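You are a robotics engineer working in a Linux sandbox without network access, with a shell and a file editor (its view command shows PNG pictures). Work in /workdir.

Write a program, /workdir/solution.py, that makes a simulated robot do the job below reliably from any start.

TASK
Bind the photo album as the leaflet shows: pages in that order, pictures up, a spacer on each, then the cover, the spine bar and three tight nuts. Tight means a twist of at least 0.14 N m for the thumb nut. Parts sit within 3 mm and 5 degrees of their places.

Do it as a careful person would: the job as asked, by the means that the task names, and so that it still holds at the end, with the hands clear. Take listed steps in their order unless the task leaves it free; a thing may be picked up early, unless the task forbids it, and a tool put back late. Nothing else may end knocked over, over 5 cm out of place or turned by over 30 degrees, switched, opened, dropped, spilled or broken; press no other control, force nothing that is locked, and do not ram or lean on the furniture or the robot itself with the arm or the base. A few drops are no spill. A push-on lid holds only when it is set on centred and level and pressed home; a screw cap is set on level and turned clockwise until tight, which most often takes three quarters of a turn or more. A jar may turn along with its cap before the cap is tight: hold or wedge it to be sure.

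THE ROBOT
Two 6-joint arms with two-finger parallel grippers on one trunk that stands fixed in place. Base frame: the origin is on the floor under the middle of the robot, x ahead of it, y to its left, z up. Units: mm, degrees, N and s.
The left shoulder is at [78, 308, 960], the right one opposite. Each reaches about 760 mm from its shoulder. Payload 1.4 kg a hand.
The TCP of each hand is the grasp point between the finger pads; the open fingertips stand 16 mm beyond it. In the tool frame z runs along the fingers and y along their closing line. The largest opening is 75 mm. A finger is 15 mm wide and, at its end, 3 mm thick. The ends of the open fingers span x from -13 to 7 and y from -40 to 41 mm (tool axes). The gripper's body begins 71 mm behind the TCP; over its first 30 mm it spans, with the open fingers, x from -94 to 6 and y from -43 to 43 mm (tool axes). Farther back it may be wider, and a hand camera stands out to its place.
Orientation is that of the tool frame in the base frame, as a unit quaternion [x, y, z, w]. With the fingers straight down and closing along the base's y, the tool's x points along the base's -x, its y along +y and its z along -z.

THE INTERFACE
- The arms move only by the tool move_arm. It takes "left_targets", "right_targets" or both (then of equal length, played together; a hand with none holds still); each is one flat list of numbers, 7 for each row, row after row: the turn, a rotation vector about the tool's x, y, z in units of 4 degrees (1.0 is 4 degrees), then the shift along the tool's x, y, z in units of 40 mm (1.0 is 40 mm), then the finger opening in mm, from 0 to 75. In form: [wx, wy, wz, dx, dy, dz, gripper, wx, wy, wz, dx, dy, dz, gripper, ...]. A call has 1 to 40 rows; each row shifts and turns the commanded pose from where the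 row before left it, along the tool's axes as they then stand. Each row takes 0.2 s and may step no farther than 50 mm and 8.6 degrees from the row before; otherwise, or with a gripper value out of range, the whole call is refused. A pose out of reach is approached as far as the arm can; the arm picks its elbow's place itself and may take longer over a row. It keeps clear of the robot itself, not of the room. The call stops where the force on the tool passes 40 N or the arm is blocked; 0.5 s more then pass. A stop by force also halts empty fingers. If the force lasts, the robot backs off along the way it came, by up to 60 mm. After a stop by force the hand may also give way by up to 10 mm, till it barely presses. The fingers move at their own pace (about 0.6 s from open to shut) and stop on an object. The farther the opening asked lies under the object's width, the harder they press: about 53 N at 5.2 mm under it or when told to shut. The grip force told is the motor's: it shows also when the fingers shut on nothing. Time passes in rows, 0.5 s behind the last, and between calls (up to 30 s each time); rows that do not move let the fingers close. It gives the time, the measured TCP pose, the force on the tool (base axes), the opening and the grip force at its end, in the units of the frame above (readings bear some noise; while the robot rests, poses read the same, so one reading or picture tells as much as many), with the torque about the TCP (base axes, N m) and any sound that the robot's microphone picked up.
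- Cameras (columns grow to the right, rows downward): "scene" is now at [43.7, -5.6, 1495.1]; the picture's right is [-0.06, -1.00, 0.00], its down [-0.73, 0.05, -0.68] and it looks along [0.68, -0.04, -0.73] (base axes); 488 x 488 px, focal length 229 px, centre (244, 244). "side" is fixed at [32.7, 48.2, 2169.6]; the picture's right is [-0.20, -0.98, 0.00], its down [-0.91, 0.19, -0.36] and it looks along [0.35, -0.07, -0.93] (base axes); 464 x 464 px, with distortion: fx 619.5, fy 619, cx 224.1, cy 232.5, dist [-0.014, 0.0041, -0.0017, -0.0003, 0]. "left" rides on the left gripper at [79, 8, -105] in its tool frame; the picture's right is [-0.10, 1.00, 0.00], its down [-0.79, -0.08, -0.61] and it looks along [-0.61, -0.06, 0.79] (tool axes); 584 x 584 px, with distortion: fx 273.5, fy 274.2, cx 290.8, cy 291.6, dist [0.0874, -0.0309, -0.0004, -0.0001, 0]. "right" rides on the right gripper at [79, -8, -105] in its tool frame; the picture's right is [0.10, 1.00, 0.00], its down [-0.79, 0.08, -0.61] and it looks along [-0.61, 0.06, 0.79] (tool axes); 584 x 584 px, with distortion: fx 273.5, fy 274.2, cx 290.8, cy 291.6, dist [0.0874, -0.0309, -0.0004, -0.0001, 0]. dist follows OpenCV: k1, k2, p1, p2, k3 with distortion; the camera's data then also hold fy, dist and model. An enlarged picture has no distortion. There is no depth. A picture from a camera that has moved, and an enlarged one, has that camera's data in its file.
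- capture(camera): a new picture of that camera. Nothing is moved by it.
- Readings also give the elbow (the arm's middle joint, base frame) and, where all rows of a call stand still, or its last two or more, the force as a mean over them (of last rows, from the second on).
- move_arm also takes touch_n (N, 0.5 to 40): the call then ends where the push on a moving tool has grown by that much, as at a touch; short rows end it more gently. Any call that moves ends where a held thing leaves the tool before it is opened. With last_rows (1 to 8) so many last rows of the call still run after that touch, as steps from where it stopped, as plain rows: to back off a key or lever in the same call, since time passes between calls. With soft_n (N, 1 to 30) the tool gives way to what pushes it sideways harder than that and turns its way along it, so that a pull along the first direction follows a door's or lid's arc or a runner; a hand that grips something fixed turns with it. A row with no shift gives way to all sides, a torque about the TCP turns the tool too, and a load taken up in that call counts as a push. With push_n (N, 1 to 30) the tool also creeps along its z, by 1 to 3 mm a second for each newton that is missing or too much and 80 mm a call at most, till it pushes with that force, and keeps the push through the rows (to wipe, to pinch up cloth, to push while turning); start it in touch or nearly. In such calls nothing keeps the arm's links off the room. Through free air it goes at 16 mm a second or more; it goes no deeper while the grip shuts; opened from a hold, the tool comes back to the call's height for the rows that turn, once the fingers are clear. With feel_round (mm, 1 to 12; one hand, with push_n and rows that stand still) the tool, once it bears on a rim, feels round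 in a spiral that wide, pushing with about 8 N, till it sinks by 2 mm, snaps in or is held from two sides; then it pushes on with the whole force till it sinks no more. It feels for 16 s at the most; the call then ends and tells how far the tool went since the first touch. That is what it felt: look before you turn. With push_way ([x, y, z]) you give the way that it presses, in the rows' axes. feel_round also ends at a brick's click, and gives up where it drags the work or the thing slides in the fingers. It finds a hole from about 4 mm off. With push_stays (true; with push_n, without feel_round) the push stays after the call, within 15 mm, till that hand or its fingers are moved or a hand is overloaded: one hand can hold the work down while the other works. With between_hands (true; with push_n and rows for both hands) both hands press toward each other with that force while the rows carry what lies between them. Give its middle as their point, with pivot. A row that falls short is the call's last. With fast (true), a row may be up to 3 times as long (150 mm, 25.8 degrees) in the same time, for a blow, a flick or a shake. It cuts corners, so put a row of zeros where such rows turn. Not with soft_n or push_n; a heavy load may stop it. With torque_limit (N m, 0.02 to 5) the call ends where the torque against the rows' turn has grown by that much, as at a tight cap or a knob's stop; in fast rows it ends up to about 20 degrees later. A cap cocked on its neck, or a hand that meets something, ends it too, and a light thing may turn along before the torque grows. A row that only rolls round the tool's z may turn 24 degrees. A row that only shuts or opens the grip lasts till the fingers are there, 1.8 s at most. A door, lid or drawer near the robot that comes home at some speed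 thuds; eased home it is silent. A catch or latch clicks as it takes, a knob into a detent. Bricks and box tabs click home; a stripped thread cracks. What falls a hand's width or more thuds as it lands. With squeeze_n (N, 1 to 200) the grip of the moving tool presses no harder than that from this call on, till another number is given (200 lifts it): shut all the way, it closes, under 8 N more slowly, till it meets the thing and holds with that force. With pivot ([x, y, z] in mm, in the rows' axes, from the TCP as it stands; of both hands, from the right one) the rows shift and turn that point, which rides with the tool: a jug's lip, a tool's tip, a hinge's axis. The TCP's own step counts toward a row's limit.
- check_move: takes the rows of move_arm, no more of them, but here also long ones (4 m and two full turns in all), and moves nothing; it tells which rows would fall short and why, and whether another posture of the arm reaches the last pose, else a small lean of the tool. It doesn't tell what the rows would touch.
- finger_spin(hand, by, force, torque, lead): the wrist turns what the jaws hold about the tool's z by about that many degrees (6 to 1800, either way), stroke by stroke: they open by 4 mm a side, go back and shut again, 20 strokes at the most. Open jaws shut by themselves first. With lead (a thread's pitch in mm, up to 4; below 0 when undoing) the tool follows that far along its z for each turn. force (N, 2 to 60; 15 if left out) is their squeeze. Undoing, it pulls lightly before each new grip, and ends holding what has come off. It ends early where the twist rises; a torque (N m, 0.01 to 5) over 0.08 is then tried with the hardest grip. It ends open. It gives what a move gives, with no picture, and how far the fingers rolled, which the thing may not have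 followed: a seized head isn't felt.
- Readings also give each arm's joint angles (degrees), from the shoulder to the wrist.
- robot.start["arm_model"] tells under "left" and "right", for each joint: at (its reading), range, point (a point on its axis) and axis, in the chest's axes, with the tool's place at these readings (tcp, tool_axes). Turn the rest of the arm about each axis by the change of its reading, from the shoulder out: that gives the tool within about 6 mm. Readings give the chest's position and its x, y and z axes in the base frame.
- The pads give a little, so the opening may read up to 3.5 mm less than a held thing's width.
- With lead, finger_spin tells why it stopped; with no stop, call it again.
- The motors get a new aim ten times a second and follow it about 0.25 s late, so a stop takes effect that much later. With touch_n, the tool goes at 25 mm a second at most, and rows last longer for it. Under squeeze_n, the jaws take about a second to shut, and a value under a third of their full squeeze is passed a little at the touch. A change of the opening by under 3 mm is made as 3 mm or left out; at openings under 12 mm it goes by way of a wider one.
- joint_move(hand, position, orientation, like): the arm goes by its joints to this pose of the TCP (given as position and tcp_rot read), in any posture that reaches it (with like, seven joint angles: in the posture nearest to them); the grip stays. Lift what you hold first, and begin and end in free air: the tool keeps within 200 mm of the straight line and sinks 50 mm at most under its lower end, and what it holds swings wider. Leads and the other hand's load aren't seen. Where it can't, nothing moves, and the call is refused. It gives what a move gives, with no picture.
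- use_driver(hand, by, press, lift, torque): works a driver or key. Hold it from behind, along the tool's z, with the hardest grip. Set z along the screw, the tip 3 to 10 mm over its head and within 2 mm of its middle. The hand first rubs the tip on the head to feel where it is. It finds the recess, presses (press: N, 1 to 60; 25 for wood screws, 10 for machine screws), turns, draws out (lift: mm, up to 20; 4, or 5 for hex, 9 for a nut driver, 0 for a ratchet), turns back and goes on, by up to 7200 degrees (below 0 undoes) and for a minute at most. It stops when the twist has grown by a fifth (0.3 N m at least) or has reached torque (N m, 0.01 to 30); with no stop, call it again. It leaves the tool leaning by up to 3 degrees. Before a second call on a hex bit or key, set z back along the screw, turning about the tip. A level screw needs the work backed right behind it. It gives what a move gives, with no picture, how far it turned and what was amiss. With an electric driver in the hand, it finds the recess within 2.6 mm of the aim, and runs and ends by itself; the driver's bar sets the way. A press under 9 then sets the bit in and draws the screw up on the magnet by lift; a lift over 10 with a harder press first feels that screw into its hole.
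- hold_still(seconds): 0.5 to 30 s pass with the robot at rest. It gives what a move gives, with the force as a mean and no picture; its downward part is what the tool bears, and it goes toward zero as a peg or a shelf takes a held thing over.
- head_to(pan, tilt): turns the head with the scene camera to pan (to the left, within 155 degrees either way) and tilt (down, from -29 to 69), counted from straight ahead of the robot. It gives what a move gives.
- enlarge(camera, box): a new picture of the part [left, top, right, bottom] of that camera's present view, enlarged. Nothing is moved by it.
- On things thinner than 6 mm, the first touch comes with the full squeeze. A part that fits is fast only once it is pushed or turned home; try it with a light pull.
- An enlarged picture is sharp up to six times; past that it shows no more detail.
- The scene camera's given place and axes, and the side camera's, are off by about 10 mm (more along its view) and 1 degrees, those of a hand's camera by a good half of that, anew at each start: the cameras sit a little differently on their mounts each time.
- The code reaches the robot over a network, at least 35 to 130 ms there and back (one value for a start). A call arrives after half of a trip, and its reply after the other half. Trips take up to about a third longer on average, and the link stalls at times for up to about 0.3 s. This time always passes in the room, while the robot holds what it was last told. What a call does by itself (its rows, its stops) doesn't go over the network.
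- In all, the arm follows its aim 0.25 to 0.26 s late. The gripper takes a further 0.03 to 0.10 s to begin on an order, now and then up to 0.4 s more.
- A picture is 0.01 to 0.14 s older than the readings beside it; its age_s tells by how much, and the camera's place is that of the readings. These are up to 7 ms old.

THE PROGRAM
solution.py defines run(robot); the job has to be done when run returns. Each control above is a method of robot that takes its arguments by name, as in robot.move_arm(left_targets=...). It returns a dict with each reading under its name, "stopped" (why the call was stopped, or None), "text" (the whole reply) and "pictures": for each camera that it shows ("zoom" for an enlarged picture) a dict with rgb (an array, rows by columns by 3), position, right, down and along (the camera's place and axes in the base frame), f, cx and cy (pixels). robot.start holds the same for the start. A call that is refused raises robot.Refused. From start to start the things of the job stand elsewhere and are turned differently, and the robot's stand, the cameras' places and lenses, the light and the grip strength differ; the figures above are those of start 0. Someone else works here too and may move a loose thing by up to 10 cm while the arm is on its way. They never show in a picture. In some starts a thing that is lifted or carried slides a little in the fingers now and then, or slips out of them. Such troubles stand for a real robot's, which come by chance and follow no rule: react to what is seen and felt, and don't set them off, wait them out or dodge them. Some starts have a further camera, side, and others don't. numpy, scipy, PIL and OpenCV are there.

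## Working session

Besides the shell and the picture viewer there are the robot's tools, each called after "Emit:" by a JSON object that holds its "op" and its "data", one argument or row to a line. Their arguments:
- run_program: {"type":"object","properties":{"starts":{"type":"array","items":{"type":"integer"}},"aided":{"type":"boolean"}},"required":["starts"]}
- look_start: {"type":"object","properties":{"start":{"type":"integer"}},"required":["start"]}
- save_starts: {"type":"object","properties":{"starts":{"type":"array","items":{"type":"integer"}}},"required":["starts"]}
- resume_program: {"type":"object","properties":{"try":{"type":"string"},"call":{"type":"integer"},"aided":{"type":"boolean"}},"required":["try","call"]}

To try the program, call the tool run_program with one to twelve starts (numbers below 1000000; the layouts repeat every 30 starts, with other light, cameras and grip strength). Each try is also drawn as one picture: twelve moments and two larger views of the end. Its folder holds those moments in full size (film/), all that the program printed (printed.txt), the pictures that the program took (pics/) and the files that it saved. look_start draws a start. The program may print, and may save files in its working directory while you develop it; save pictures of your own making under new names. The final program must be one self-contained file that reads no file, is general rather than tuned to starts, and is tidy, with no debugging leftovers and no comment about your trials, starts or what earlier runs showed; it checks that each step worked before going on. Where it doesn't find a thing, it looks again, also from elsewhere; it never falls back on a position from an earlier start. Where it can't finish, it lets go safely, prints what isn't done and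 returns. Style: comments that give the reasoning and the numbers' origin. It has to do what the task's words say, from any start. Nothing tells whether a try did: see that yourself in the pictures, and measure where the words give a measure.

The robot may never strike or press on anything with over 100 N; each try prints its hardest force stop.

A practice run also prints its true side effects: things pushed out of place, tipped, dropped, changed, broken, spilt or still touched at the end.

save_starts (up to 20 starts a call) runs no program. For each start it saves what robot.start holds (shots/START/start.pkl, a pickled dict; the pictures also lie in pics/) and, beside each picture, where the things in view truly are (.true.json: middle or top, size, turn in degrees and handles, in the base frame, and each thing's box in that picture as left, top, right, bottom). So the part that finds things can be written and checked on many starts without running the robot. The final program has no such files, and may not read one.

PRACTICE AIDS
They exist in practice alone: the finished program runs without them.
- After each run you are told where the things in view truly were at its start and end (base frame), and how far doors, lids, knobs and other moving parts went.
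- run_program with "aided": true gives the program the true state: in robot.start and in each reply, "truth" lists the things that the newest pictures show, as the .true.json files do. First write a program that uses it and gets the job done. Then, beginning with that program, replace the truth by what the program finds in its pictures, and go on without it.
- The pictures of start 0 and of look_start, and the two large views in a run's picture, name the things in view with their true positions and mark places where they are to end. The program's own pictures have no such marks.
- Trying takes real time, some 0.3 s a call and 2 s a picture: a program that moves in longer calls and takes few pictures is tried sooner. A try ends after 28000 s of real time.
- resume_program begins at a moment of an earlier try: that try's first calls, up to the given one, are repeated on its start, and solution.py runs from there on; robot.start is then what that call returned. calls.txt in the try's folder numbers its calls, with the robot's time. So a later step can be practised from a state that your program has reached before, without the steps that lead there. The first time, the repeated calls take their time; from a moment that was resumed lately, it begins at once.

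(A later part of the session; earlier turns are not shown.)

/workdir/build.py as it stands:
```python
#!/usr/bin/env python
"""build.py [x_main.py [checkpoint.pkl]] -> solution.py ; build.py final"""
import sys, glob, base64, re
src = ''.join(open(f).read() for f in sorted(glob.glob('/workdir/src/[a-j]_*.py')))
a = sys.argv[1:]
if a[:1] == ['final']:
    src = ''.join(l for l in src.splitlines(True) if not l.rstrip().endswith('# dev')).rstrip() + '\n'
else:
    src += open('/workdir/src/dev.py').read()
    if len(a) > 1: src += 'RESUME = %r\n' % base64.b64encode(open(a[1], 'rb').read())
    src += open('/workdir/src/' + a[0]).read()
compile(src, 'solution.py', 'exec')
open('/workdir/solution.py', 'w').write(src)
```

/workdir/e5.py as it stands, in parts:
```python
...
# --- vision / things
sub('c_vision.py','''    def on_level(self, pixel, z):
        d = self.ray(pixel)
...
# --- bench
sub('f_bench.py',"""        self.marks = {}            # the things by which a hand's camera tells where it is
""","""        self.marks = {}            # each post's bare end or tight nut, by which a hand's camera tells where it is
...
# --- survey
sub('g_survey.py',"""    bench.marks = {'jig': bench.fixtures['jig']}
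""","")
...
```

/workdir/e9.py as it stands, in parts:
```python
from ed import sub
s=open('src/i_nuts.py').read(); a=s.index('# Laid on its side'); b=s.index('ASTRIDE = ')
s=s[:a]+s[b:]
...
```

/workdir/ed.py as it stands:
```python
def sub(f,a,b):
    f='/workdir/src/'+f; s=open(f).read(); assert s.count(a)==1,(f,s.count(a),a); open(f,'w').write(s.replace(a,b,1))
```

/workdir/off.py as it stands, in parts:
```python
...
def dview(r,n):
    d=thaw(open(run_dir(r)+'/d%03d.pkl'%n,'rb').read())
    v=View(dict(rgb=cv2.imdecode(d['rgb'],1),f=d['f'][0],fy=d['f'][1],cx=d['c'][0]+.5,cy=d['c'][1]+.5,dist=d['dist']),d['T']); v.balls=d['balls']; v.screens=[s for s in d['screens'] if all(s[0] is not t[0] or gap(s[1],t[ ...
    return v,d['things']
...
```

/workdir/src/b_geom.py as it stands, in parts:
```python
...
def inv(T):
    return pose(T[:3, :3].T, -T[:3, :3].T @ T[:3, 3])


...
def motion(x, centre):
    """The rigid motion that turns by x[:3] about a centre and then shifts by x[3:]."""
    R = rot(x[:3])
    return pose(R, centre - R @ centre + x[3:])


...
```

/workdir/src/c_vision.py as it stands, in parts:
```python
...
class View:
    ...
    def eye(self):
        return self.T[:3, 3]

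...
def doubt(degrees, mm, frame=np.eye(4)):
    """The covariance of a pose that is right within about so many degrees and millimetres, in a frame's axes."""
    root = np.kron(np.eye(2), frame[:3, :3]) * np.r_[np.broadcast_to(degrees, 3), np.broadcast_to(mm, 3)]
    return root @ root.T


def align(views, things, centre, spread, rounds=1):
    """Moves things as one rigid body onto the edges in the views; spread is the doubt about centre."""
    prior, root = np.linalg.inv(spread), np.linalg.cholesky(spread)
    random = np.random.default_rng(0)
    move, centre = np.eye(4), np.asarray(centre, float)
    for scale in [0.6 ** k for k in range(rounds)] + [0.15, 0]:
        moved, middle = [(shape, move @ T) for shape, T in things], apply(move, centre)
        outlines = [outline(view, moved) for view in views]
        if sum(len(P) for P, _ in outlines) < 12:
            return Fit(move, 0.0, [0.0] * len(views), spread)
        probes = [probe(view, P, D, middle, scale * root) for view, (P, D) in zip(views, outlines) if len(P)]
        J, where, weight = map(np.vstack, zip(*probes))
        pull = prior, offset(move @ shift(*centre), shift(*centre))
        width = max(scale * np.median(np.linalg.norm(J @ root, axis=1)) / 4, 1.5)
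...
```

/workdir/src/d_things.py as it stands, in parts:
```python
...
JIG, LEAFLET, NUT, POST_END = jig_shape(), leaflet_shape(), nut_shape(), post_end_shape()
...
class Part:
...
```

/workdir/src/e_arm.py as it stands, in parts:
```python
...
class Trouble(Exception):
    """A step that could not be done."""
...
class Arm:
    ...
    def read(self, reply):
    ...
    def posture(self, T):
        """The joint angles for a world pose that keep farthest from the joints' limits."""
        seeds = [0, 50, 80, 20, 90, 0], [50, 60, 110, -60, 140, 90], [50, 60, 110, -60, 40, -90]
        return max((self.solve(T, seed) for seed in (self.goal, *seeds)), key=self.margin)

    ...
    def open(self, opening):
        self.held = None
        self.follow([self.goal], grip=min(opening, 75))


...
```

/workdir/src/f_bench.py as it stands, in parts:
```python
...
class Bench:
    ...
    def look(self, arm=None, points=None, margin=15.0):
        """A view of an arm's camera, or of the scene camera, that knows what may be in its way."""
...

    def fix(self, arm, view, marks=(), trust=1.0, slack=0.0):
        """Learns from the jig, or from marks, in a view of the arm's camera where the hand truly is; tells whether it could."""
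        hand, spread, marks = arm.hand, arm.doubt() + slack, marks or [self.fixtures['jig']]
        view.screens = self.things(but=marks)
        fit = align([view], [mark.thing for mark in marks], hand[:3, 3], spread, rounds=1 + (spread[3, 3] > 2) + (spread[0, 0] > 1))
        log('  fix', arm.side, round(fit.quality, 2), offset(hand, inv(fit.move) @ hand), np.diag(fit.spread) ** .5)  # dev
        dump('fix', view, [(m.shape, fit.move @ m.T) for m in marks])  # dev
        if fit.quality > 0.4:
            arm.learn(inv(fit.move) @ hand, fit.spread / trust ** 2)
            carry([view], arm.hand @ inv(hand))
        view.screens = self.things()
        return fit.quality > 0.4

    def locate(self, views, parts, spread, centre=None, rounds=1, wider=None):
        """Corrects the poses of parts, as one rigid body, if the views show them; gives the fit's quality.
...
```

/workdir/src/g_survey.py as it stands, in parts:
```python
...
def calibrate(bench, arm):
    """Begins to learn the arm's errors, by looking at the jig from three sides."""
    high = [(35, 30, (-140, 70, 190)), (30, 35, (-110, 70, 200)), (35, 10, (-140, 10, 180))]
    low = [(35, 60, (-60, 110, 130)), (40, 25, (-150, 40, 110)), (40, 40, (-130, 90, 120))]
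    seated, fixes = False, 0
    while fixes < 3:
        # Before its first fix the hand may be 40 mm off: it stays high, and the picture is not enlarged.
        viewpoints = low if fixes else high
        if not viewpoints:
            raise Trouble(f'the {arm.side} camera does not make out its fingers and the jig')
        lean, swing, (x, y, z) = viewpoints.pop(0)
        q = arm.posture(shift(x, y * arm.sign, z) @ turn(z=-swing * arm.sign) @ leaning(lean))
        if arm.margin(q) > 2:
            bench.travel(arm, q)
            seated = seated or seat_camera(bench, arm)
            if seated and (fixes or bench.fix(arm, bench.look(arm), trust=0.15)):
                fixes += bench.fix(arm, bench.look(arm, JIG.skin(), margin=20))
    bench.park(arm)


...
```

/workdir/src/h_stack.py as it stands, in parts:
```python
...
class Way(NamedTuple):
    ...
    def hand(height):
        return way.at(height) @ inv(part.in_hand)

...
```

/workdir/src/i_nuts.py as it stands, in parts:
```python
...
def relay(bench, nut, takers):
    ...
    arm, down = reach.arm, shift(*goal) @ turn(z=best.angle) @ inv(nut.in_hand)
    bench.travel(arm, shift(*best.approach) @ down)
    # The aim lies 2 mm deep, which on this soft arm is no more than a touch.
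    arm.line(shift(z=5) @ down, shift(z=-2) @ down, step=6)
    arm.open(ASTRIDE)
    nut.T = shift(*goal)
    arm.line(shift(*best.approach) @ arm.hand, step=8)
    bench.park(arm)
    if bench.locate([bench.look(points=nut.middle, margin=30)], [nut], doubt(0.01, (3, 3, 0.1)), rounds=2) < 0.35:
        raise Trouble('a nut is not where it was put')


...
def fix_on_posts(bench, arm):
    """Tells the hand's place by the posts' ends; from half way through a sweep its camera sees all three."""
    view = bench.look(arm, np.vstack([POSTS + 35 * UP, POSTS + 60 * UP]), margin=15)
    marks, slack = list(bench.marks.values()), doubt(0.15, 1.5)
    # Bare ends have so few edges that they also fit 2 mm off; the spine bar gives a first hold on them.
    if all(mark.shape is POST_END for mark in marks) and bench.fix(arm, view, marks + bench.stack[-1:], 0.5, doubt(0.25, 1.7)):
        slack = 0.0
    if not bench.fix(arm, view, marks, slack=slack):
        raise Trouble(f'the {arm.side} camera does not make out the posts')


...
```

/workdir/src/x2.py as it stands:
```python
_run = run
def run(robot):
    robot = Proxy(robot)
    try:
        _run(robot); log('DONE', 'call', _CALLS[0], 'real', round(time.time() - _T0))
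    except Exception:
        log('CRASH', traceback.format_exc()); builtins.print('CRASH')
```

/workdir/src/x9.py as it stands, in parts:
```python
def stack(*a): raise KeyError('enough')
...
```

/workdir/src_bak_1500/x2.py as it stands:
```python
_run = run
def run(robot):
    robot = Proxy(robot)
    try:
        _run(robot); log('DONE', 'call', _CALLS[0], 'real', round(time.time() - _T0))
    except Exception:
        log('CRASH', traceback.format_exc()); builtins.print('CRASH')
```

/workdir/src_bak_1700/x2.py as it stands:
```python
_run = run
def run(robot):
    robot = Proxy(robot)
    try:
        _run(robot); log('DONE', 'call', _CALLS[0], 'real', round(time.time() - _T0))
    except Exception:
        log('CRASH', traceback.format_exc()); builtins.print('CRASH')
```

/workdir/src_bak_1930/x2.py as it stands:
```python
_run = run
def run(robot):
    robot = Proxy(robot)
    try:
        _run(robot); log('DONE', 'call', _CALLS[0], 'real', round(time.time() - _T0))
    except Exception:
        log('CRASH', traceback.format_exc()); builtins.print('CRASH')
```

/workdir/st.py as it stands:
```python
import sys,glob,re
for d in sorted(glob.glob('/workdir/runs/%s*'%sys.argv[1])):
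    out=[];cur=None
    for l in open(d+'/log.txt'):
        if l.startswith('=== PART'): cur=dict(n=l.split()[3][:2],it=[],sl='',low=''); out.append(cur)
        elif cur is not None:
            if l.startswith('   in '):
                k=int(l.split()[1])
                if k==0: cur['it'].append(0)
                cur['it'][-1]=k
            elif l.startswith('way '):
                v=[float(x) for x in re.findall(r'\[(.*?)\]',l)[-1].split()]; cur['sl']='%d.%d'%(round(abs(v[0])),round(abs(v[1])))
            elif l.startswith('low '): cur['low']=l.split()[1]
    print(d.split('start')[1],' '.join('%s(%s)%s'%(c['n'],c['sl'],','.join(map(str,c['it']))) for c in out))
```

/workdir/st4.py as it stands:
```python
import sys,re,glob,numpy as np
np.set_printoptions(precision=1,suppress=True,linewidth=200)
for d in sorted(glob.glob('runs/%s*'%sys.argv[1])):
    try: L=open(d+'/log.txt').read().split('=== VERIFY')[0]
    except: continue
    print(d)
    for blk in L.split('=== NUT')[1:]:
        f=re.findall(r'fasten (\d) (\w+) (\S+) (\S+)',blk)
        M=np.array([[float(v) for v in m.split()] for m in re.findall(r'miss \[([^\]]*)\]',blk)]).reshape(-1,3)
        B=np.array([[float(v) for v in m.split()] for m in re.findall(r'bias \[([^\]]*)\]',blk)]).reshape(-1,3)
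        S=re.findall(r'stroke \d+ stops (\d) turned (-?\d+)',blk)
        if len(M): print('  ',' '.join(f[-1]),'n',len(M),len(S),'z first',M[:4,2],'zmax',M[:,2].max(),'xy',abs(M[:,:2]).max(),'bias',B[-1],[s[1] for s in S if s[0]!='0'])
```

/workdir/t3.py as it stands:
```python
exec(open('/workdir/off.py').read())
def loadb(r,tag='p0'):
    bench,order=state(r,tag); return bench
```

View /workdir/v/m.png

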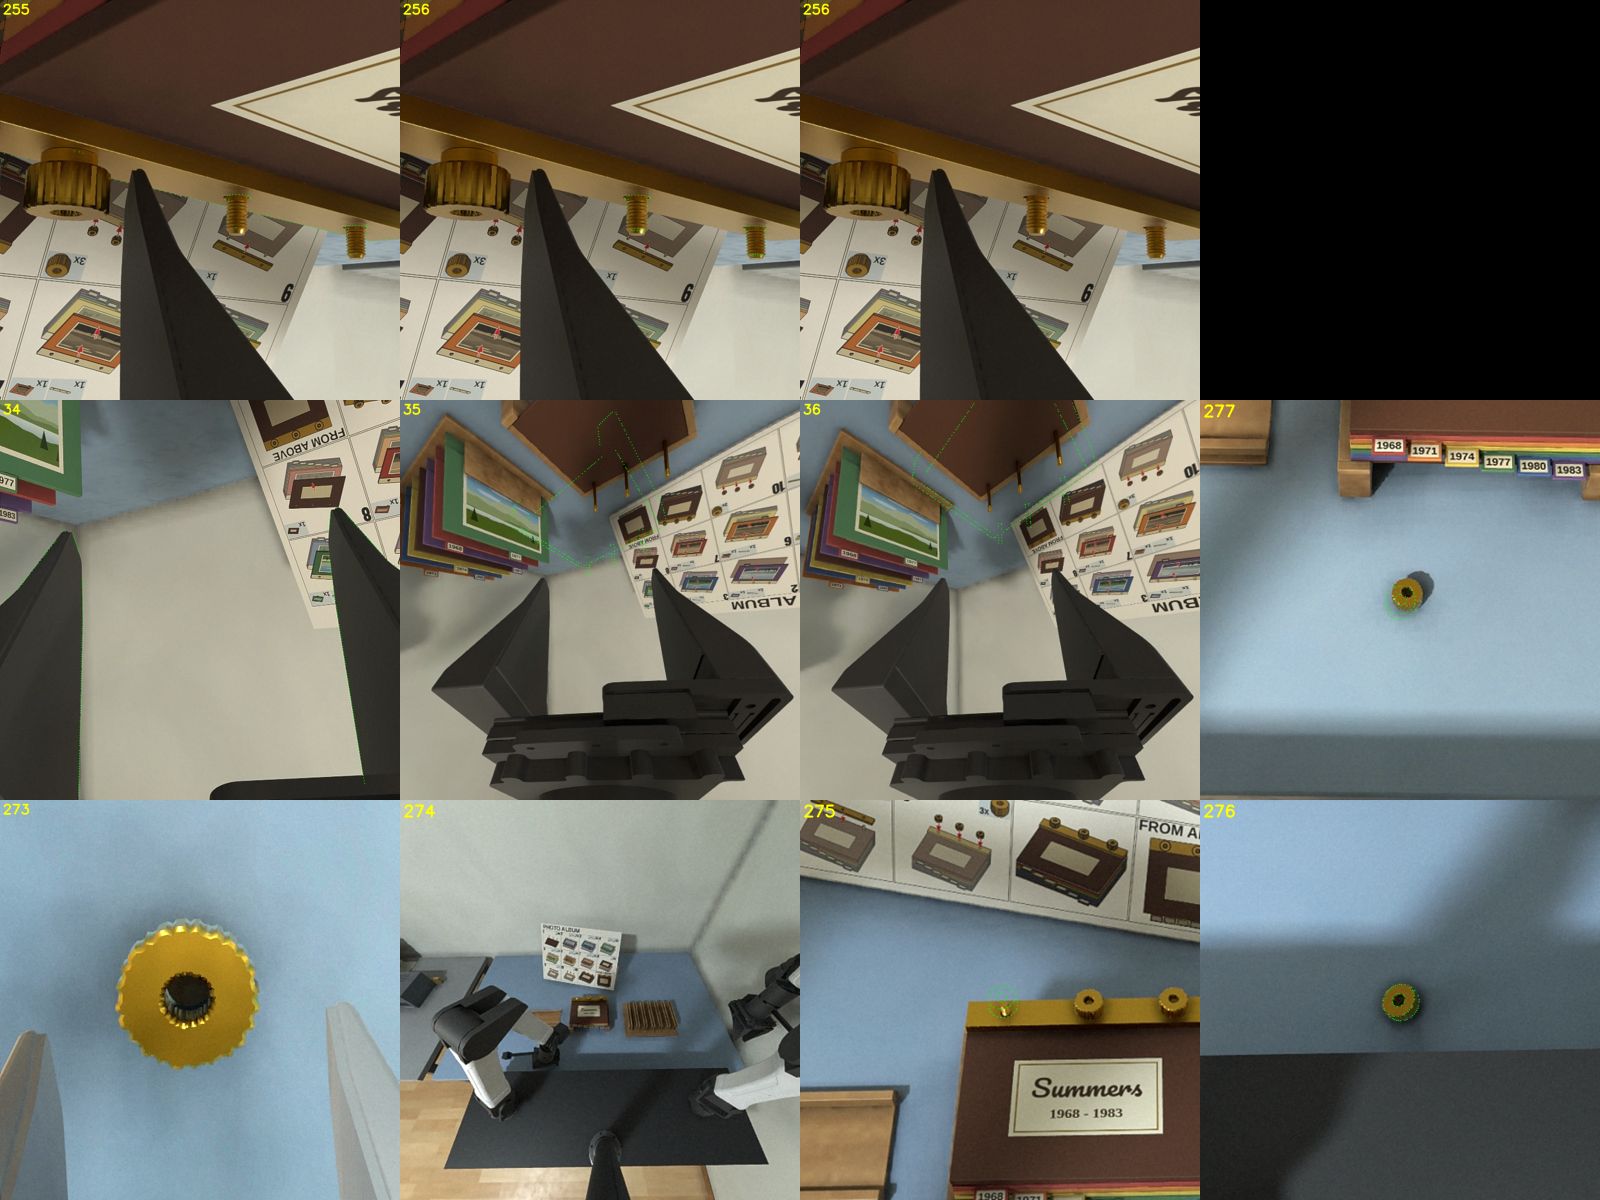

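```bash
cd /workdir; python - <<'E'
from ed import sub
sub('c_vision.py','''def align(views, things, centre, spread, rounds=1):
    """Moves things as one rigid body onto the edges in the views; spread is the doubt about centre."""''','''def align(views, things, centre, spread, rounds=1, guess=np.zeros(6)):
    """Moves things as one rigid body onto the edges in the views, from a guess on; spread is the doubt about centre."""''')
sub('c_vision.py','''    move, centre = np.eye(4), np.asarray(centre, float)
''','''    centre = np.asarray(centre, float)
    move = motion(guess, centre)
''')
sub('f_bench.py','''    def fix(self, arm, view, marks=(), trust=1.0, slack=0.0):''','''    def fix(self, arm, view, marks=(), trust=1.0, slack=0.0, guesses=0):''')
sub('f_bench.py','''        fit = align([view], [mark.thing for mark in marks], hand[:3, 3], spread, rounds=1 + (spread[3, 3] > 2) + (spread[0, 0] > 1))
''','''        rounds = 1 + (spread[3, 3] > 2) + (spread[0, 0] > 1)
        for guess in (np.zeros(6), *np.random.default_rng(0).multivariate_normal(np.zeros(6), spread, guesses)):
            fit = align([view], [mark.thing for mark in marks], hand[:3, 3], spread, rounds, guess)
            if fit.quality > 0.4:
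                break
''')
sub('g_survey.py','''bench.fix(arm, bench.look(arm), trust=0.15)''','''bench.fix(arm, bench.look(arm), trust=0.15, guesses=20)''')
sub('i_nuts.py','''    if all(mark.shape is POST_END for mark in marks) and bench.fix(arm, view, marks + bench.stack[-1:], 0.5, doubt(0.25, 1.7)):
        slack = 0.0
    if not bench.fix(arm, view, marks, slack=slack):
''','''    if all(mark.shape is POST_END for mark in marks) and bench.fix(arm, view, marks + bench.stack[-1:], 0.5, doubt(0.25, 1.7)):
        bench.fix(arm, view, marks)
    elif not bench.fix(arm, view, marks, slack=doubt(0.15, 1.5)):
''')
sub('i_nuts.py','''    marks, slack = list(bench.marks.values()), doubt(0.15, 1.5)
''','''    marks = list(bench.marks.values())
''')
sub('i_nuts.py','''    if bench.locate([bench.look(points=nut.middle, margin=30)], [nut], doubt(0.01, (3, 3, 0.1)), rounds=2) < 0.35:
        raise Trouble('a nut is not where it was put')
''','''    spread = doubt(0.01, (3, 3, 0.1))
    if bench.locate([bench.look(points=nut.middle, margin=35)], [nut], spread, rounds=2, wider=9 * spread) < 0.35:
        raise Trouble('a nut is not where it was put')
''')
E
cat > t10.py <<'E'
exec(open('/workdir/t3.py').read())
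r='042_start105'
for n in (35,36,37,39,40):
    b=loadb(r,'ready'); arm=b.left
    v,th=dview(r,n)
    arm.state,arm.spread=arm.MEAN.copy(),np.diag(arm.SPREAD**2)
    arm.q=arm.goal=arm.posture(v.T@inv(arm.mount)); arm.lag=0
    t=time.time(); print(n,np.diag(arm.doubt())**.5); b.fix(arm,v,trust=.15,guesses=20); print(time.time()-t)
b=loadb(r,'p14'); v,th=dview(r,277); nut=Part('nut',NUT,th[0][1]); s=doubt(0.01,(3,3,.1)); b.locate([v],[nut],s,rounds=2,wider=9*s)
E
python t10.py
```

```text
35 [ 2.36  2.46  1.92 18.33 16.42 16.37]
  fix left 0.45 [ -4.97  -4.47  -1.27   3.67 -29.79  33.47] [0.79 1.18 0.71 4.62 3.45 2.98]
1.1349732875823975
36 [ 2.3   2.54  1.89 18.5  16.67 16.48]
  fix left 0.65 [ -4.88  -4.94  -0.63   4.78 -29.72  29.97] [0.75 0.98 0.47 4.05 3.02 1.66]
0.2552802562713623
37 [ 2.54  2.32  1.86 18.6  16.75 16.85]
  fix left 0.58 [ -6.37  -4.26  -0.1   -3.02 -34.51  32.62] [0.65 0.82 0.47 3.56 2.74 1.97]
0.4662656784057617Traceback (most recent call last):
  File "/workdir/t10.py", line 8, in <module>
    t=time.time(); print(n,np.diag(arm.doubt())**.5); b.fix(arm,v,trust=.15,guesses=20); print(time.time()-t)
                                   ~~~~~~~~~^^
  File "e_arm.py", line 214, in doubt
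  File "e_arm.py", line 207, in sensitivity
  File "e_arm.py", line 173, in angles
TypeError: unsupported operand type(s) for -: 'NoneType' and 'float'
```

```bash
cd /workdir; sed -i 's/for n in (35,36,37,39,40)/for n in ()/' t10.py; python t10.py; python build.py x2.py; python chk.py
```

```text
  FARTHER 0.26054591718898246 0.5852595835384412
  locate nut [0.59] [-0.    0.    0.    5.33 -4.28  0.  ] [0.03 0.03 0.03 0.32 0.25 0.3 ]
UNDEFINED RESUME in restore
unused ['os', 'restore']
unused methods ['persistent_id', 'persistent_load']
longest [(275, 1990), (206, 2043), (154, 1998), (149, 2000), (139, 2048)]
```

Emit:
{"op": "run_program", "data": {
  "starts": [101,103,107,118],
  "aided": true
}}

```text
start 101: the program ran to its end; ended at 2370 s after 1543 calls; force stops 0; side effects: none; picture: runs/044_start101/film.png
truly, at the start (base frame, mm): purple album page middle [520.0, -195.0, 824.0], turned 90.0 degrees; spacer strip middle [530.0, 223.0, 756.0], turned -90.0 degrees; blue album page middle [520.0, -297.0, 824.0], turned 90.0 degrees; spacer strip middle [530.0, 267.0, 756.0], turned -90.0 degrees; green album page middle [520.0, -127.0, 824.0], turned 90.0 degrees; spacer strip middle [530.0, 311.0, 756.0], turned -90.0 degrees; yellow album page middle [520.0, -263.0, 824.0], turned 90.0 degrees; spacer strip middle [530.0, 355.0, 756.0], turned -90.0 degrees; orange album page middle [520.0, -331.0, 824.0], turned 90.0 degrees; spacer strip middle [530.0, 399.0, 756.0], turned -90.0 degrees; red album page middle [520.0, -161.0, 824.0], turned 90.0 degrees; spacer strip middle [530.0, 443.0, 756.0], turned -90.0 degrees; album front cover middle [520.0, -230.0, 818.0], turned 90.0 degrees; spine bar middle [530.0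, 487.0, 758.0], turned -90.0 degrees; thumb nut middle [367.0, 314.0, 747.0], turned 45.0 degrees; thumb nut middle [480.0, 57.0, 747.0], turned -108.0 degrees
truly, at the end (base frame, mm): purple album page middle [528.0, 60.0, 782.0], turned 180.0 degrees; spacer strip middle [594.0, 59.0, 783.0], turned 180.0 degrees; blue album page middle [528.0, 60.0, 787.0], turned 180.0 degrees; spacer strip middle [594.0, 60.0, 787.0], turned 180.0 degrees; green album page middle [528.0, 59.0, 792.0], turned 180.0 degrees; spacer strip middle [594.0, 59.0, 792.0], turned 180.0 degrees; yellow album page middle [528.0, 60.0, 798.0], turned 180.0 degrees; spacer strip middle [594.0, 59.0, 797.0], turned 180.0 degrees; orange album page middle [528.0, 60.0, 803.0], turned 180.0 degrees; spacer strip middle [594.0, 59.0, 802.0], turned 180.0 degrees; red album page middle [529.0, 60.0, 809.0], turned 180.0 degrees; spacer strip middle [594.0, 59.0, 806.0], turned 179.0 degrees; album front cover middle [536.0, 61.0, 814.0], turned 179.0 degrees; spine bar middle [595.0, 60.0, 816.0], turned 180.0 degrees; thumb nut middle [595.0, 2.0, 827.0], turned 60.0 degrees; thumb nut middle [595.0, 118.0, 826.0], turned 134.0 degrees
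Giving up, as the left camera does not make out the posts. Not done: the last check of the nuts.

start 103: the program ran to its end; ended at 2281 s after 1501 calls; force stops 0; side effects: none; picture: runs/044_start103/film.png
truly, at the start (base frame, mm): purple album page middle [520.0, -145.0, 824.0], turned 90.0 degrees; spacer strip middle [530.0, 273.0, 756.0], turned -90.0 degrees; blue album page middle [520.0, -247.0, 824.0], turned 90.0 degrees; spacer strip middle [530.0, 317.0, 756.0], turned -90.0 degrees; green album page middle [520.0, -77.0, 824.0], turned 90.0 degrees; spacer strip middle [530.0, 361.0, 756.0], turned -90.0 degrees; yellow album page middle [520.0, -213.0, 824.0], turned 90.0 degrees; spacer strip middle [530.0, 405.0, 756.0], turned -90.0 degrees; orange album page middle [520.0, -281.0, 824.0], turned 90.0 degrees; spacer strip middle [530.0, 449.0, 756.0], turned -90.0 degrees; red album page middle [520.0, -111.0, 824.0], turned 90.0 degrees; spacer strip middle [530.0, 493.0, 756.0], turned -90.0 degrees; album front cover middle [520.0, -180.0, 818.0], turned 90.0 degrees; spine bar middle [530.0, 537.0, 758.0], turned -90.0 degrees; thumb nut middle [460.0, 81.0, 747.0], turned -12.0 degrees; thumb nut middle [454.0, 148.0, 747.0], turned 148.0 degrees
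truly, at the end (base frame, mm): purple album page middle [528.0, 111.0, 782.0], turned 180.0 degrees; spacer strip middle [594.0, 110.0, 783.0], turned 180.0 degrees; blue album page middle [528.0, 111.0, 787.0], turned 180.0 degrees; spacer strip middle [594.0, 109.0, 787.0], turned 180.0 degrees; green album page middle [528.0, 111.0, 791.0], turned 180.0 degrees; spacer strip middle [594.0, 110.0, 792.0], turned 180.0 degrees; yellow album page middle [528.0, 111.0, 798.0], turned 180.0 degrees; spacer strip middle [594.0, 110.0, 797.0], turned 180.0 degrees; orange album page middle [529.0, 111.0, 803.0], turned 180.0 degrees; spacer strip middle [594.0, 110.0, 801.0], turned 180.0 degrees; red album page middle [528.0, 111.0, 809.0], turned 180.0 degrees; spacer strip middle [594.0, 111.0, 806.0], turned 180.0 degrees; album front cover middle [536.0, 111.0, 814.0], turned 180.0 degrees; spine bar middle [595.0, 111.0, 816.0], turned 180.0 degrees; thumb nut middle [594.0, 110.0, 826.0], turned 2.0 degrees; thumb nut middle [594.0, 168.0, 826.0], turned 10.0 degrees
Trying again: the cover has slipped from the right hand.
The album is bound.

start 107: the program ran to its end; ended at 2635 s after 1706 calls; force stops 0; side effects: none; picture: runs/044_start107/film.png
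truly, at the start (base frame, mm): purple album page middle [520.0, -245.0, 824.0], turned 90.0 degrees; spacer strip middle [530.0, 173.0, 756.0], turned -90.0 degrees; blue album page middle [520.0, -347.0, 824.0], turned 90.0 degrees; spacer strip middle [530.0, 217.0, 756.0], turned -90.0 degrees; green album page middle [520.0, -177.0, 824.0], turned 90.0 degrees; spacer strip middle [530.0, 261.0, 756.0], turned -90.0 degrees; yellow album page middle [520.0, -313.0, 824.0], turned 90.0 degrees; spacer strip middle [530.0, 305.0, 756.0], turned -90.0 degrees; orange album page middle [520.0, -381.0, 824.0], turned 90.0 degrees; spacer strip middle [530.0, 349.0, 756.0], turned -90.0 degrees; red album page middle [520.0, -211.0, 824.0], turned 90.0 degrees; spacer strip middle [530.0, 393.0, 756.0], turned -90.0 degrees; album front cover middle [520.0, -280.0, 818.0], turned 90.0 degrees; spine bar middle [530.0, 437.0, 758.0], turned -90.0 degrees; thumb nut middle [356.0, 139.0, 747.0], turned -63.0 degrees; thumb nut middle [401.0, 293.0, 747.0], turned 179.0 degrees
truly, at the end (base frame, mm): purple album page middle [528.0, 11.0, 782.0], turned 180.0 degrees; spacer strip middle [594.0, 10.0, 783.0], turned 180.0 degrees; blue album page middle [528.0, 10.0, 787.0], turned 180.0 degrees; spacer strip middle [594.0, 10.0, 787.0], turned 180.0 degrees; green album page middle [528.0, 10.0, 791.0], turned 180.0 degrees; spacer strip middle [594.0, 10.0, 792.0], turned 180.0 degrees; yellow album page middle [528.0, 10.0, 798.0], turned 180.0 degrees; spacer strip middle [594.0, 10.0, 797.0], turned 180.0 degrees; orange album page middle [528.0, 11.0, 803.0], turned 180.0 degrees; spacer strip middle [594.0, 10.0, 801.0], turned 180.0 degrees; red album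 page middle [529.0, 11.0, 809.0], turned 180.0 degrees; spacer strip middle [594.0, 10.0, 806.0], turned 180.0 degrees; album front cover middle [536.0, 11.0, 814.0], turned -180.0 degrees; spine bar middle [595.0, 11.0, 816.0], turned 180.0 degrees; thumb nut middle [594.0, -48.0, 827.0], turned -93.0 degrees; thumb nut middle [595.0, 10.0, 826.0], turned -62.0 degrees
Trying again: the page has slipped from the right hand.
Trying again: a nut cannot be gripped on its post.
The album is bound.

start 118: the program ran to its end; ended at 2384 s after 1484 calls; force stops 0; side effects: none; picture: runs/044_start118/film.png
truly, at the start (base frame, mm): purple album page middle [520.0, -145.0, 824.0], turned 90.0 degrees; spacer strip middle [530.0, 273.0, 756.0], turned -90.0 degrees; blue album page middle [520.0, -247.0, 824.0], turned 90.0 degrees; spacer strip middle [530.0, 317.0, 756.0], turned -90.0 degrees; green album page middle [520.0, -77.0, 824.0], turned 90.0 degrees; spacer strip middle [530.0, 361.0, 756.0], turned -90.0 degrees; yellow album page middle [520.0, -213.0, 824.0], turned 90.0 degrees; spacer strip middle [530.0, 405.0, 756.0], turned -90.0 degrees; orange album page middle [520.0, -281.0, 824.0], turned 90.0 degrees; spacer strip middle [530.0, 449.0, 756.0], turned -90.0 degrees; red album page middle [520.0, -111.0, 824.0], turned 90.0 degrees; spacer strip middle [530.0, 493.0, 756.0], turned -90.0 degrees; album front cover middle [520.0, -180.0, 818.0], turned 90.0 degrees; spine bar middle [530.0, 537.0, 758.0], turned -90.0 degrees; thumb nut middle [426.0, 628.0, 747.0], turned -85.0 degrees; thumb nut middle [417.0, 57.0, 747.0], turned -145.0 degrees
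truly, at the end (base frame, mm): purple album page middle [528.0, 111.0, 782.0], turned 180.0 degrees; spacer strip middle [594.0, 110.0, 783.0], turned 180.0 degrees; blue album page middle [528.0, 111.0, 787.0], turned 180.0 degrees; spacer strip middle [594.0, 110.0, 787.0], turned 180.0 degrees; green album page middle [528.0, 110.0, 792.0], turned 180.0 degrees; spacer strip middle [594.0, 110.0, 792.0], turned 180.0 degrees; yellow album page middle [528.0, 110.0, 798.0], turned 180.0 degrees; spacer strip middle [594.0, 110.0, 797.0], turned 180.0 degrees; orange album page middle [528.0, 111.0, 803.0], turned 180.0 degrees; spacer strip middle [594.0, 110.0, 802.0], turned 180.0 degrees; red album page middle [528.0, 111.0, 809.0], turned 180.0 degrees; spacer strip middle [594.0, 110.0, 806.0], turned 180.0 degrees; album front cover middle [535.0, 111.0, 814.0], turned 179.0 degrees; spine bar middle [595.0, 111.0, 816.0], turned 180.0 degrees; thumb nut middle [594.0, 110.0, 826.0], turned 97.0 degrees; thumb nut middle [594.0, 168.0, 826.0], turned 106.0 degrees
The album is bound.
```

```bash
cd /workdir; for s in 103 107 118; do echo "== $s"; ./lg 044_start$s | awk '/=== VERIFY/{n++} n>=1' | grep -E "=== |TRUTH|^verify|TEXT.*(ound|crack)" | sed -e 's/\[\([0-9.-]*\), \([0-9.-]*\), \([0-9.]*\)\]/y\2/g; s/\.0\b//g' | tr -d "()[]" | awk '/TRUTH/{printf " %s\n",$0; next}{printf "%s",substr($0,1,32)}' | cut -c1-90; done
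```

```text
== 103
=== VERIFY 1   TRUTH y110, 121, 0, y168, 16, 0
verify 15 5 False 49 15.7 -0.03    TRUTH y110, 119, 0, y168, 16, 0
verify 20 5 False 49 17.3 0.01 0   TRUTH y110, 117, 0, y168, 16, 0
verify 25 5 False 48 24.4 -0.04    TRUTH y110, 114, 0, y168, 16, 0
verify 30 5 False 48 30.2 -0.01    TRUTH y110, 110, 0, y168, 16, 0
verify 35 5 False 48 34.8 -0.01    TRUTH y110, 99, 0, y168, 16, 0
verify 40 5 False 48 33.9 -0.01    TRUTH y110, 95, 0, y168, 16, 0
verify 20 0.14 True 17 17.2 -0.0   TRUTH y110, 95, 0, y168, 16, 0
verify 25 0.14 True 17 20.5 -0.0   TRUTH y110, 95, 0, y168, 16, 0
verify 30 0.14 True 16 26.1 -0.0   TRUTH y110, 93, 0, y168, 16, 0
verify 30 0.2 True 22 26.6 -0.02   TRUTH y110, 91, 0, y168, 16, 0
verify 35 0.2 True 4 34.6 -0.04    TRUTH y110, 92, 0, y168, 16, 0
verify 40 0.2 True 28 33.8 -0.02   TRUTH y110, 87, 0, y168, 16, 0
verify 200 5 False 48 56.2 -0.01   TRUTH y110, 41, 0, y168, 16, 0
verify 200 5 False 47 55.5 -0.04   TRUTH y110, 13, 0, y168, 16, 0
verify 200 5 False 48 53.4 -0.09   TRUTH y110, 4, 0, y168, 16, 0
verify 200 0.35 True 22 50 -0.07   TRUTH y110, 1, 0, y168, 16, 0
=== VERIFY 0   TRUTH y110, 1, 0, y168, 16, 0
verify 15 5 False 49 16.8  0.01    TRUTH y110, 1, 0, y168, 16, 0
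verify 20 5 False 48 19.3  0.      TRUTH y110, 1, 0, y168, 16, 0
verify 25 5 False 48 25.3  0.03    TRUTH y110, 1, 0, y168, 16, 0
verify 30 5 False 48 30.1  0.06    TRUTH y110, 1, 0, y168, 16, 0
verify 35 5 False 48 36.3  0.02    TRUTH y110, 1, 0, y168, 16, 0
verify 40 5 False 48 36.9 -0.04    TRUTH y110, 1, 0, y168, 16, 0
=== VERIFY 2   TRUTH y110, 1, 0, y168, 16, 0
verify 15 5 False 48 16.7 -0.04    TRUTH y110, 1, 0, y168, 10, 0
verify 20 5 False 48 16.7 -0.02    TRUTH y110, 1, 0, y168, 10, 0
verify 25 5 False 48 21 -0.03  0   TRUTH y110, 1, 0, y168, 10, 0
verify 30 5 False 48 26.3 0.01 0   TRUTH y110, 2, 0, y168, 10, 0
verify 35 5 False 48 31.9 -0.02    TRUTH y110, 2, 0, y168, 10, 0
verify 40 5 False 48 32.2 -0.04    TRUTH y110, 2, 0, y168, 10, 0 #329
== 107
=== VERIFY 1   TRUTH y-48, -89, 0, y10, 51, 0
verify 15 5 False 49 15.8  0.02    TRUTH y-48, -89, 0, y10, 48, 0
verify 20 5 False 49 16.1 -0.03    TRUTH y-48, -89, 0, y10, 46, 0
verify 25 5 False 49 22.4 0.   0   TRUTH y-48, -89, 0, y10, 42, 0
verify 30 5 False 48 27.8 -0.01    TRUTH y-48, -89, 0, y10, 36, 0
verify 35 5 False 48 32.2 -0.1     TRUTH y-48, -89, 0, y10, 29, 0
verify 40 5 False 48 30.3  0.04    TRUTH y-48, -89, 0, y10, 21, 0
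verify 20 0.14 True 24 16.1 0.13   TRUTH y-48, -89, 0, y10, 20, 0
verify 25 0.14 True 20 25.6 -0.0   TRUTH y-48, -89, 0, y10, 20, 0
verify 30 0.14 True 3 26.7 -0.02   TRUTH y-48, -89, 0, y10, 20, 0
verify 30 0.2 True 21 30.6  0.     TRUTH y-48, -89, 0, y10, 19, 0
verify 35 0.2 True 3 31.6 -0.12    TRUTH y-47, -89, 0, y11, 19, 0
verify 40 0.2 True 3 31.9 0.07 0   TRUTH y-48, -89, 0, y10, 21, 0
verify 200 5 False 47 54 -0.12 -   TRUTH y-48, -89, 0, y10, -5, 0
verify 200 5 False 47 48.5  0.     TRUTH y-48, -89, 0, y10, -31, 0
verify 200 5 False 47 54.2  0.05   TRUTH y-48, -89, 0, y10, -60, 0
verify 200 0.35 True 17 48.3 -0.   TRUTH y-48, -89, 0, y10, -63, 0
=== VERIFY 0   TRUTH y-48, -89, 0, y10, -63, 0
verify 15 5 False 49 16.2 -0.03    TRUTH y-48, -93, 0, y10, -63, 0
verify 20 5 False 49 15.8  0.03    TRUTH y-48, -93, 0, y10, -63, 0
verify 25 5 False 49 20.5  0.08    TRUTH y-48, -93, 0, y10, -62, 0
verify 30 5 False 48 25.6 -0.06    TRUTH y-48, -93, 0, y10, -62, 0
verify 35 5 False 48 30.9 -0.04    TRUTH y-48, -93, 0, y10, -62, 0
verify 40 5 False 48 31.6 -0.05    TRUTH y-48, -93, 0, y10, -62, 0
=== VERIFY 2   TRUTH y-48, -93, 0, y10, -62, 0
verify 15 5 False 49 15.8  0.      TRUTH y-48, -93, 0, y10, -62, 0
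verify 20 5 False 49 16.9  0.05    TRUTH y-48, -93, 0, y10, -62, 0
verify 25 5 False 49 21.3 -0.11    TRUTH y-48, -93, 0, y10, -62, 0
verify 30 5 False 49 26.5 -0.06    TRUTH y-48, -93, 0, y10, -62, 0
verify 35 5 False 49 32.1 -0.15    TRUTH y-48, -93, 0, y10, -62, 0
verify 40 5 False 49 32.3 -0.07    TRUTH y-48, -93, 0, y10, -62, 0 #359
== 118
=== VERIFY 1   TRUTH y111, -127, 0, y169, 107, 0
verify 15 5 False 49 17.1 -0.13    TRUTH y111, -132, 0, y169, 107, 0
verify 20 5 False 48 20.1 -0.08    TRUTH y111, -137, 0, y169, 107, 0
verify 25 5 False 48 25.5  0.03    TRUTH y111, -143, 0, y169, 107, 0
verify 30 5 False 48 28.4 -0.09    TRUTH y111, -148, 0, y169, 107, 0
verify 35 5 False 49 29.6 -0.1     TRUTH y111, -153, 0, y169, 107, 0
verify 40 5 False 48 40.3 -0.09    TRUTH y111, -174, 0, y169, 107, 0
verify 20 0.14 True 15 16.6 -0.0   TRUTH y111, -174, 0, y169, 107, 0
verify 25 0.14 True 15 23.6 -0.0   TRUTH y111, -174, 0, y169, 107, 0
verify 30 0.14 True 15 28.3 -0.0   TRUTH y111, -175, 0, y169, 107, 0
verify 30 0.2 True 19 28.6 -0.02   TRUTH y111, -177, 0, y169, 107, 0
verify 35 0.2 True 23 28.6 -0.05   TRUTH y111, 180, 0, y169, 107, 0
verify 40 0.2 True 3 40.5 -0.05    TRUTH y111, 180, 0, y169, 107, 0
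verify 200 5 False 48 52.3 -0.01   TRUTH y111, 146, 0, y169, 107, 0
verify 200 5 False 47 52.1 -0.05   TRUTH y111, 107, 0, y169, 107, 0
verify 200 5 False 47 52.1  0.01   TRUTH y111, 95, 0, y169, 107, 0
verify 200 0.35 True 23 52.2  0.   TRUTH y111, 91, 0, y169, 107, 0
=== VERIFY 0   TRUTH y111, 91, 0, y169, 107, 0
verify 15 5 False 49 17 -0.02 -0   TRUTH y111, 91, 0, y169, 107, 0
verify 20 5 False 49 20.3 -0.04    TRUTH y110, 92, 0, y168, 107, 0
verify 25 5 False 48 27.3  0.01    TRUTH y111, 92, 0, y169, 107, 0
verify 30 5 False 48 32  0.05  0   TRUTH y110, 93, 0, y168, 107, 0
verify 35 5 False 49 31.5  0.03    TRUTH y110, 93, 0, y168, 107, 0
verify 40 5 False 48 42.1  0.06    TRUTH y110, 94, 0, y168, 107, 0
=== VERIFY 2   TRUTH y110, 94, 0, y168, 107, 0
verify 15 5 False 49 14.8 -0.03    TRUTH y110, 94, 0, y168, 106, 0
verify 20 5 False 49 18.3 -0.05    TRUTH y110, 95, 0, y168, 106, 0
verify 25 5 False 48 24.3 -0.03    TRUTH y110, 95, 0, y168, 106, 0
verify 30 5 False 48 29.2 -0.13    TRUTH y110, 96, 0, y168, 106, 0
verify 35 5 False 48 28.8 -0.03    TRUTH y110, 96, 0, y168, 106, 0
verify 40 5 False 48 39.5  0.      TRUTH y110, 97, 0, y168, 106, 0 #328
```

```bash
cd /workdir; python st4.py 044; python st.py 044; for s in 101 103 107; do echo "=== $s"; ./lg 044_start$s | grep -v "^  File\|^    [a-z]\|^Traceback\|^ *^\|^ *~" | grep -B7 -A1 "TROUBLE" | sed 's/array//g; s/np.float64//g' | cut -c1-170; done
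```

```text
runs/044_start101
   0 left 5.0 -65.0 n 36 33 z first [-2.8  1.9 -1.3 -0.3] zmax 1.93 xy 5.29 bias [1.  0.2 0.1] ['61', '6']
   2 left 40.0 -80.0 n 22 21 z first [-2.7 -0.7 -0.2 -0.5] zmax 3.68 xy 5.8 bias [ 0.9 -0.2 -1.9] ['89', '17']
   1 left 25.0 -75.0 n 30 25 z first [-3.7  2.1  0.3  0.1] zmax 2.12 xy 3.3 bias [-0.4 -0.2  0.6] ['97', '5']
   0 left 5.0 -65.0 n 4 2 z first [-0.8  0.3 -0.9 -0.3] zmax 0.26 xy 2.53 bias [ 0.2 -2.  -1.2] ['21', '3']
   2 left 15.0 -55.0 n 3 2 z first [ 0.9 -4.1  1.2] zmax 1.18 xy 1.18 bias [-0.  -1.3 -2.6] ['5', '10']
   1 left 10.0 -60.0 n 4 2 z first [-0.1 -2.4 -0.7  0.8] zmax 0.77 xy 2.17 bias [-0.3 -0.5 -2.5] ['9', '12']
runs/044_start103
   0 left 20.0 -70.0 n 28 26 z first [-3.4 -0.2  0.2 -0.5] zmax 3.21 xy 2.43 bias [ 0.3 -0.5 -1.5] ['59', '1']
   2 left 50.0 -80.0 n 23 20 z first [-2.1 -0.3  0.2 -0. ] zmax 0.93 xy 2.59 bias [-1.5 -0.7 -0.4] ['27', '3']
   1 left 35.0 -75.0 n 24 23 z first [-3.2  0.1  0.8  0.3] zmax 1.41 xy 2.06 bias [ 2.   0.8 -1.3] ['58', '5']
   0 left 10.0 -60.0 n 2 2 z first [-1.4 -1.6] zmax -1.45 xy 1.24 bias [-0.9 -0.3 -1.2] ['14', '13']
   2 left 20.0 -50.0 n 4 2 z first [-3.6 -0.1  1.3 -0. ] zmax 1.29 xy 2.56 bias [ 0.2 -0.4 -1.9] ['12', '5']
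   1 left 15.0 -55.0 n 2 2 z first [-0.8 -1.7] zmax -0.81 xy 1.5 bias [-1.2 -0.7 -0.6] ['5', '5']
runs/044_start107
   0 right 80.0 -25.0 n 64 21 z first [-4.6  1.2  1.   2. ] zmax 9.19 xy 5.0 bias [ 1.5 -0.1  2.3] ['78']
   0 right 62.5 -7.5 n 4 2 z first [ 1.3  0.3 -5.1  0.3] zmax 1.27 xy 2.67 bias [ 0.7 -2.2 -2.7] ['2', '2']
   2 left 30.0 -75.0 n 28 24 z first [-7.5 -2.8 -0.6 -1. ] zmax 3.07 xy 3.2 bias [-0.7 -1.4 -2.7] ['53', '6']
   1 left 10.0 -70.0 n 34 31 z first [-3.6  0.5  1.3 -0.5] zmax 2.49 xy 3.35 bias [-0.4 -1.3 -1. ] ['61', '4']
   0 right 62.5 -7.5 n 3 2 z first [-2.8 -0.3  0.4] zmax 0.37 xy 1.85 bias [-0.2  0.1 -2.5] ['20', '3']
   2 left 12.5 -57.5 n 2 2 z first [-1.4 -0.9] zmax -0.9 xy 1.52 bias [-0.2 -0.1 -1.1] ['14', '6']
   1 left 5.0 -65.0 n 4 2 z first [-2.1  1.1 -2.9  1.6] zmax 1.6 xy 2.08 bias [-0.5 -1.  -3.2] ['9', '5']
runs/044_start118
   0 left 25.0 -75.0 n 26 24 z first [-2.8 -0.5  0.6  1.3] zmax 1.32 xy 2.69 bias [ 0.  -1.5 -1. ] ['30', '3']
   2 left 55.0 -80.0 n 28 19 z first [-0.2 -1.2  1.2  0.8] zmax 3.04 xy 3.78 bias [-0.2 -1.  -1. ] ['67', '5']
   1 left 40.0 -80.0 n 25 21 z first [ 0.3  0.9 -0.5  1.4] zmax 2.76 xy 3.71 bias [-0.8 -1.9 -0.2] ['44', '14']
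   0 left 10.0 -60.0 n 4 2 z first [-1.2 -0.8 -0.1 -0.2] zmax -0.12 xy 2.51 bias [ 0.3 -1.4 -1.7] ['17', '16']
   2 left 22.5 -47.5 n 3 2 z first [-0.  -2.5  0.1] zmax 0.06 xy 1.45 bias [ 0.5 -1.2 -2. ] ['22', '5']
   1 left 15.0 -55.0 n 3 2 z first [-1.1 -2.3  0.5] zmax 0.49 xy 1.11 bias [-0.5 -1.2 -2.7] ['13', '13']
101 pa(2.0)2 sp(0.7)2 pa(2.0)4 sp(0.7)2 pa(2.0)2 sp(0.7)1 pa(2.0)2 sp(0.7)4 pa(2.0)2 sp(0.7)4 pa(2.0)2 sp(0.7)1 co(2.0)3 sp(0.2)4
103 pa(2.0)2 sp(0.7)2 pa(2.0)2 sp(0.7)1 pa(2.0)2 sp(0.7)5 pa(2.0)2 sp(0.7)3 pa(2.0)2 sp(0.7)2 pa(2.0)3 sp(0.7)8 co(2.0)3 sp(0.2)1
107 pa(2.0)2 sp(0.8)1 pa(2.0)3 sp(0.8)1 pa(2.0)2 sp(0.7)1 pa(2.0)2 sp(0.7)2 pa(2.0)2 sp(0.7)1 pa(2.0)7 sp(0.7)1 co(2.0)2 sp(0.2)1
118 pa(2.0)3 sp(0.7)2 pa(2.0)2 sp(0.7)1 pa(2.0)2 sp(0.7)1 pa(2.0)2 sp(0.7)1 pa(2.0)3 sp(0.7)1 pa(2.0)2 sp(0.7)7 co(2.0)2 sp(0.1)1
=== 101
=== 103
way cover [-35.   77.    2.5] -156 [2. 0. 0.] 8.0
  locate cover [0.8] [ 0.02  0.04  0.17 -0.09  0.63 -0.87] [0.61 0.58 0.11 3.55 0.46 2.73] #211
  locate cover [0.81] [-0.    0.01 -0.   -0.02  0.   -0.07] [0.36 0.4  0.1  0.98 0.45 0.94] #212
at grasp [ 0.26  0.02 -0.13  0.69 -1.25  2.09] [-8.3 -1.5 -1.9]
shut 4.3 59.4 [ 0.27 -0.05 -0.15  1.77 -1.    2.84] [-3.6 -1.5 -0.4]
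TEXT 576 move_arm ['stopped in row 7 (right hand): the held thing left the tool; the commanded pose is now the measured one']
STOPPED right stopped in row 7 (right hand): the held thing left the tool; the commanded pose is now the measured one [-0.5 -0.1  0.1] 0.0
TROUBLE Traceback (most recent call last):
<run_path>.Trouble: the cover has slipped from the right hand
=== 107
way page [-35.   77.    2.5] -156 [2. 0. 0.] 8.0
  locate page [0.54] [-0.65 -0.15  0.15 -3.94 -1.33  1.37] [0.17 0.19 0.06 0.5  0.18 0.18] #73
  locate page [0.69] [-0.   -0.01 -0.05  0.    0.01  0.05] [0.36 0.4  0.1  1.   0.44 0.99] #74
at grasp [ 0.11 -0.57 -0.09  2.02 -0.32  0.86] [ 8.6 -0.6  1.7]
shut 4.2 54.3 [-0.03 -0.34  0.    1.25 -0.51 -0.08] [-0.2  0.2  1.1]
TEXT 143 move_arm ['stopped in row 7 (right hand): the held thing left the tool; the commanded pose is now the measured one']
STOPPED right stopped in row 7 (right hand): the held thing left the tool; the commanded pose is now the measured one [-0.1 -0.2 -0.5] 0.0
TROUBLE Traceback (most recent call last):
<run_path>.Trouble: the page has slipped from the right hand
--
  miss [0.94 0.85 4.61] bias [ 1.4 -1.3 -0.1]
  locate nut [0.72] [-0.    0.   -0.    0.73 -0.    0.17] [0.01 0.01 0.01 0.12 0.71 0.22] #278
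  miss [-0.68  0.51 -5.09] bias [ 2.15 -0.62  3.58]
  locate nut [0.75] [ 0.    0.    0.   -0.83 -0.09 -0.07] [0.01 0.01 0.01 0.13 0.72 0.18] #279
  miss [-0.1   0.13  3.39] bias [ 1.61 -0.21 -0.42]
  locate nut [0.69] [ 0.    0.   -0.   -0.29  0.   -0.87] [0.01 0.01 0.01 0.12 0.71 0.23] #280
  miss [-1.8  -0.94 -8.41] bias [ 1.53 -0.11  2.3 ]
TROUBLE Traceback (most recent call last):
<run_path>.Trouble: a nut cannot be gripped on its post
```

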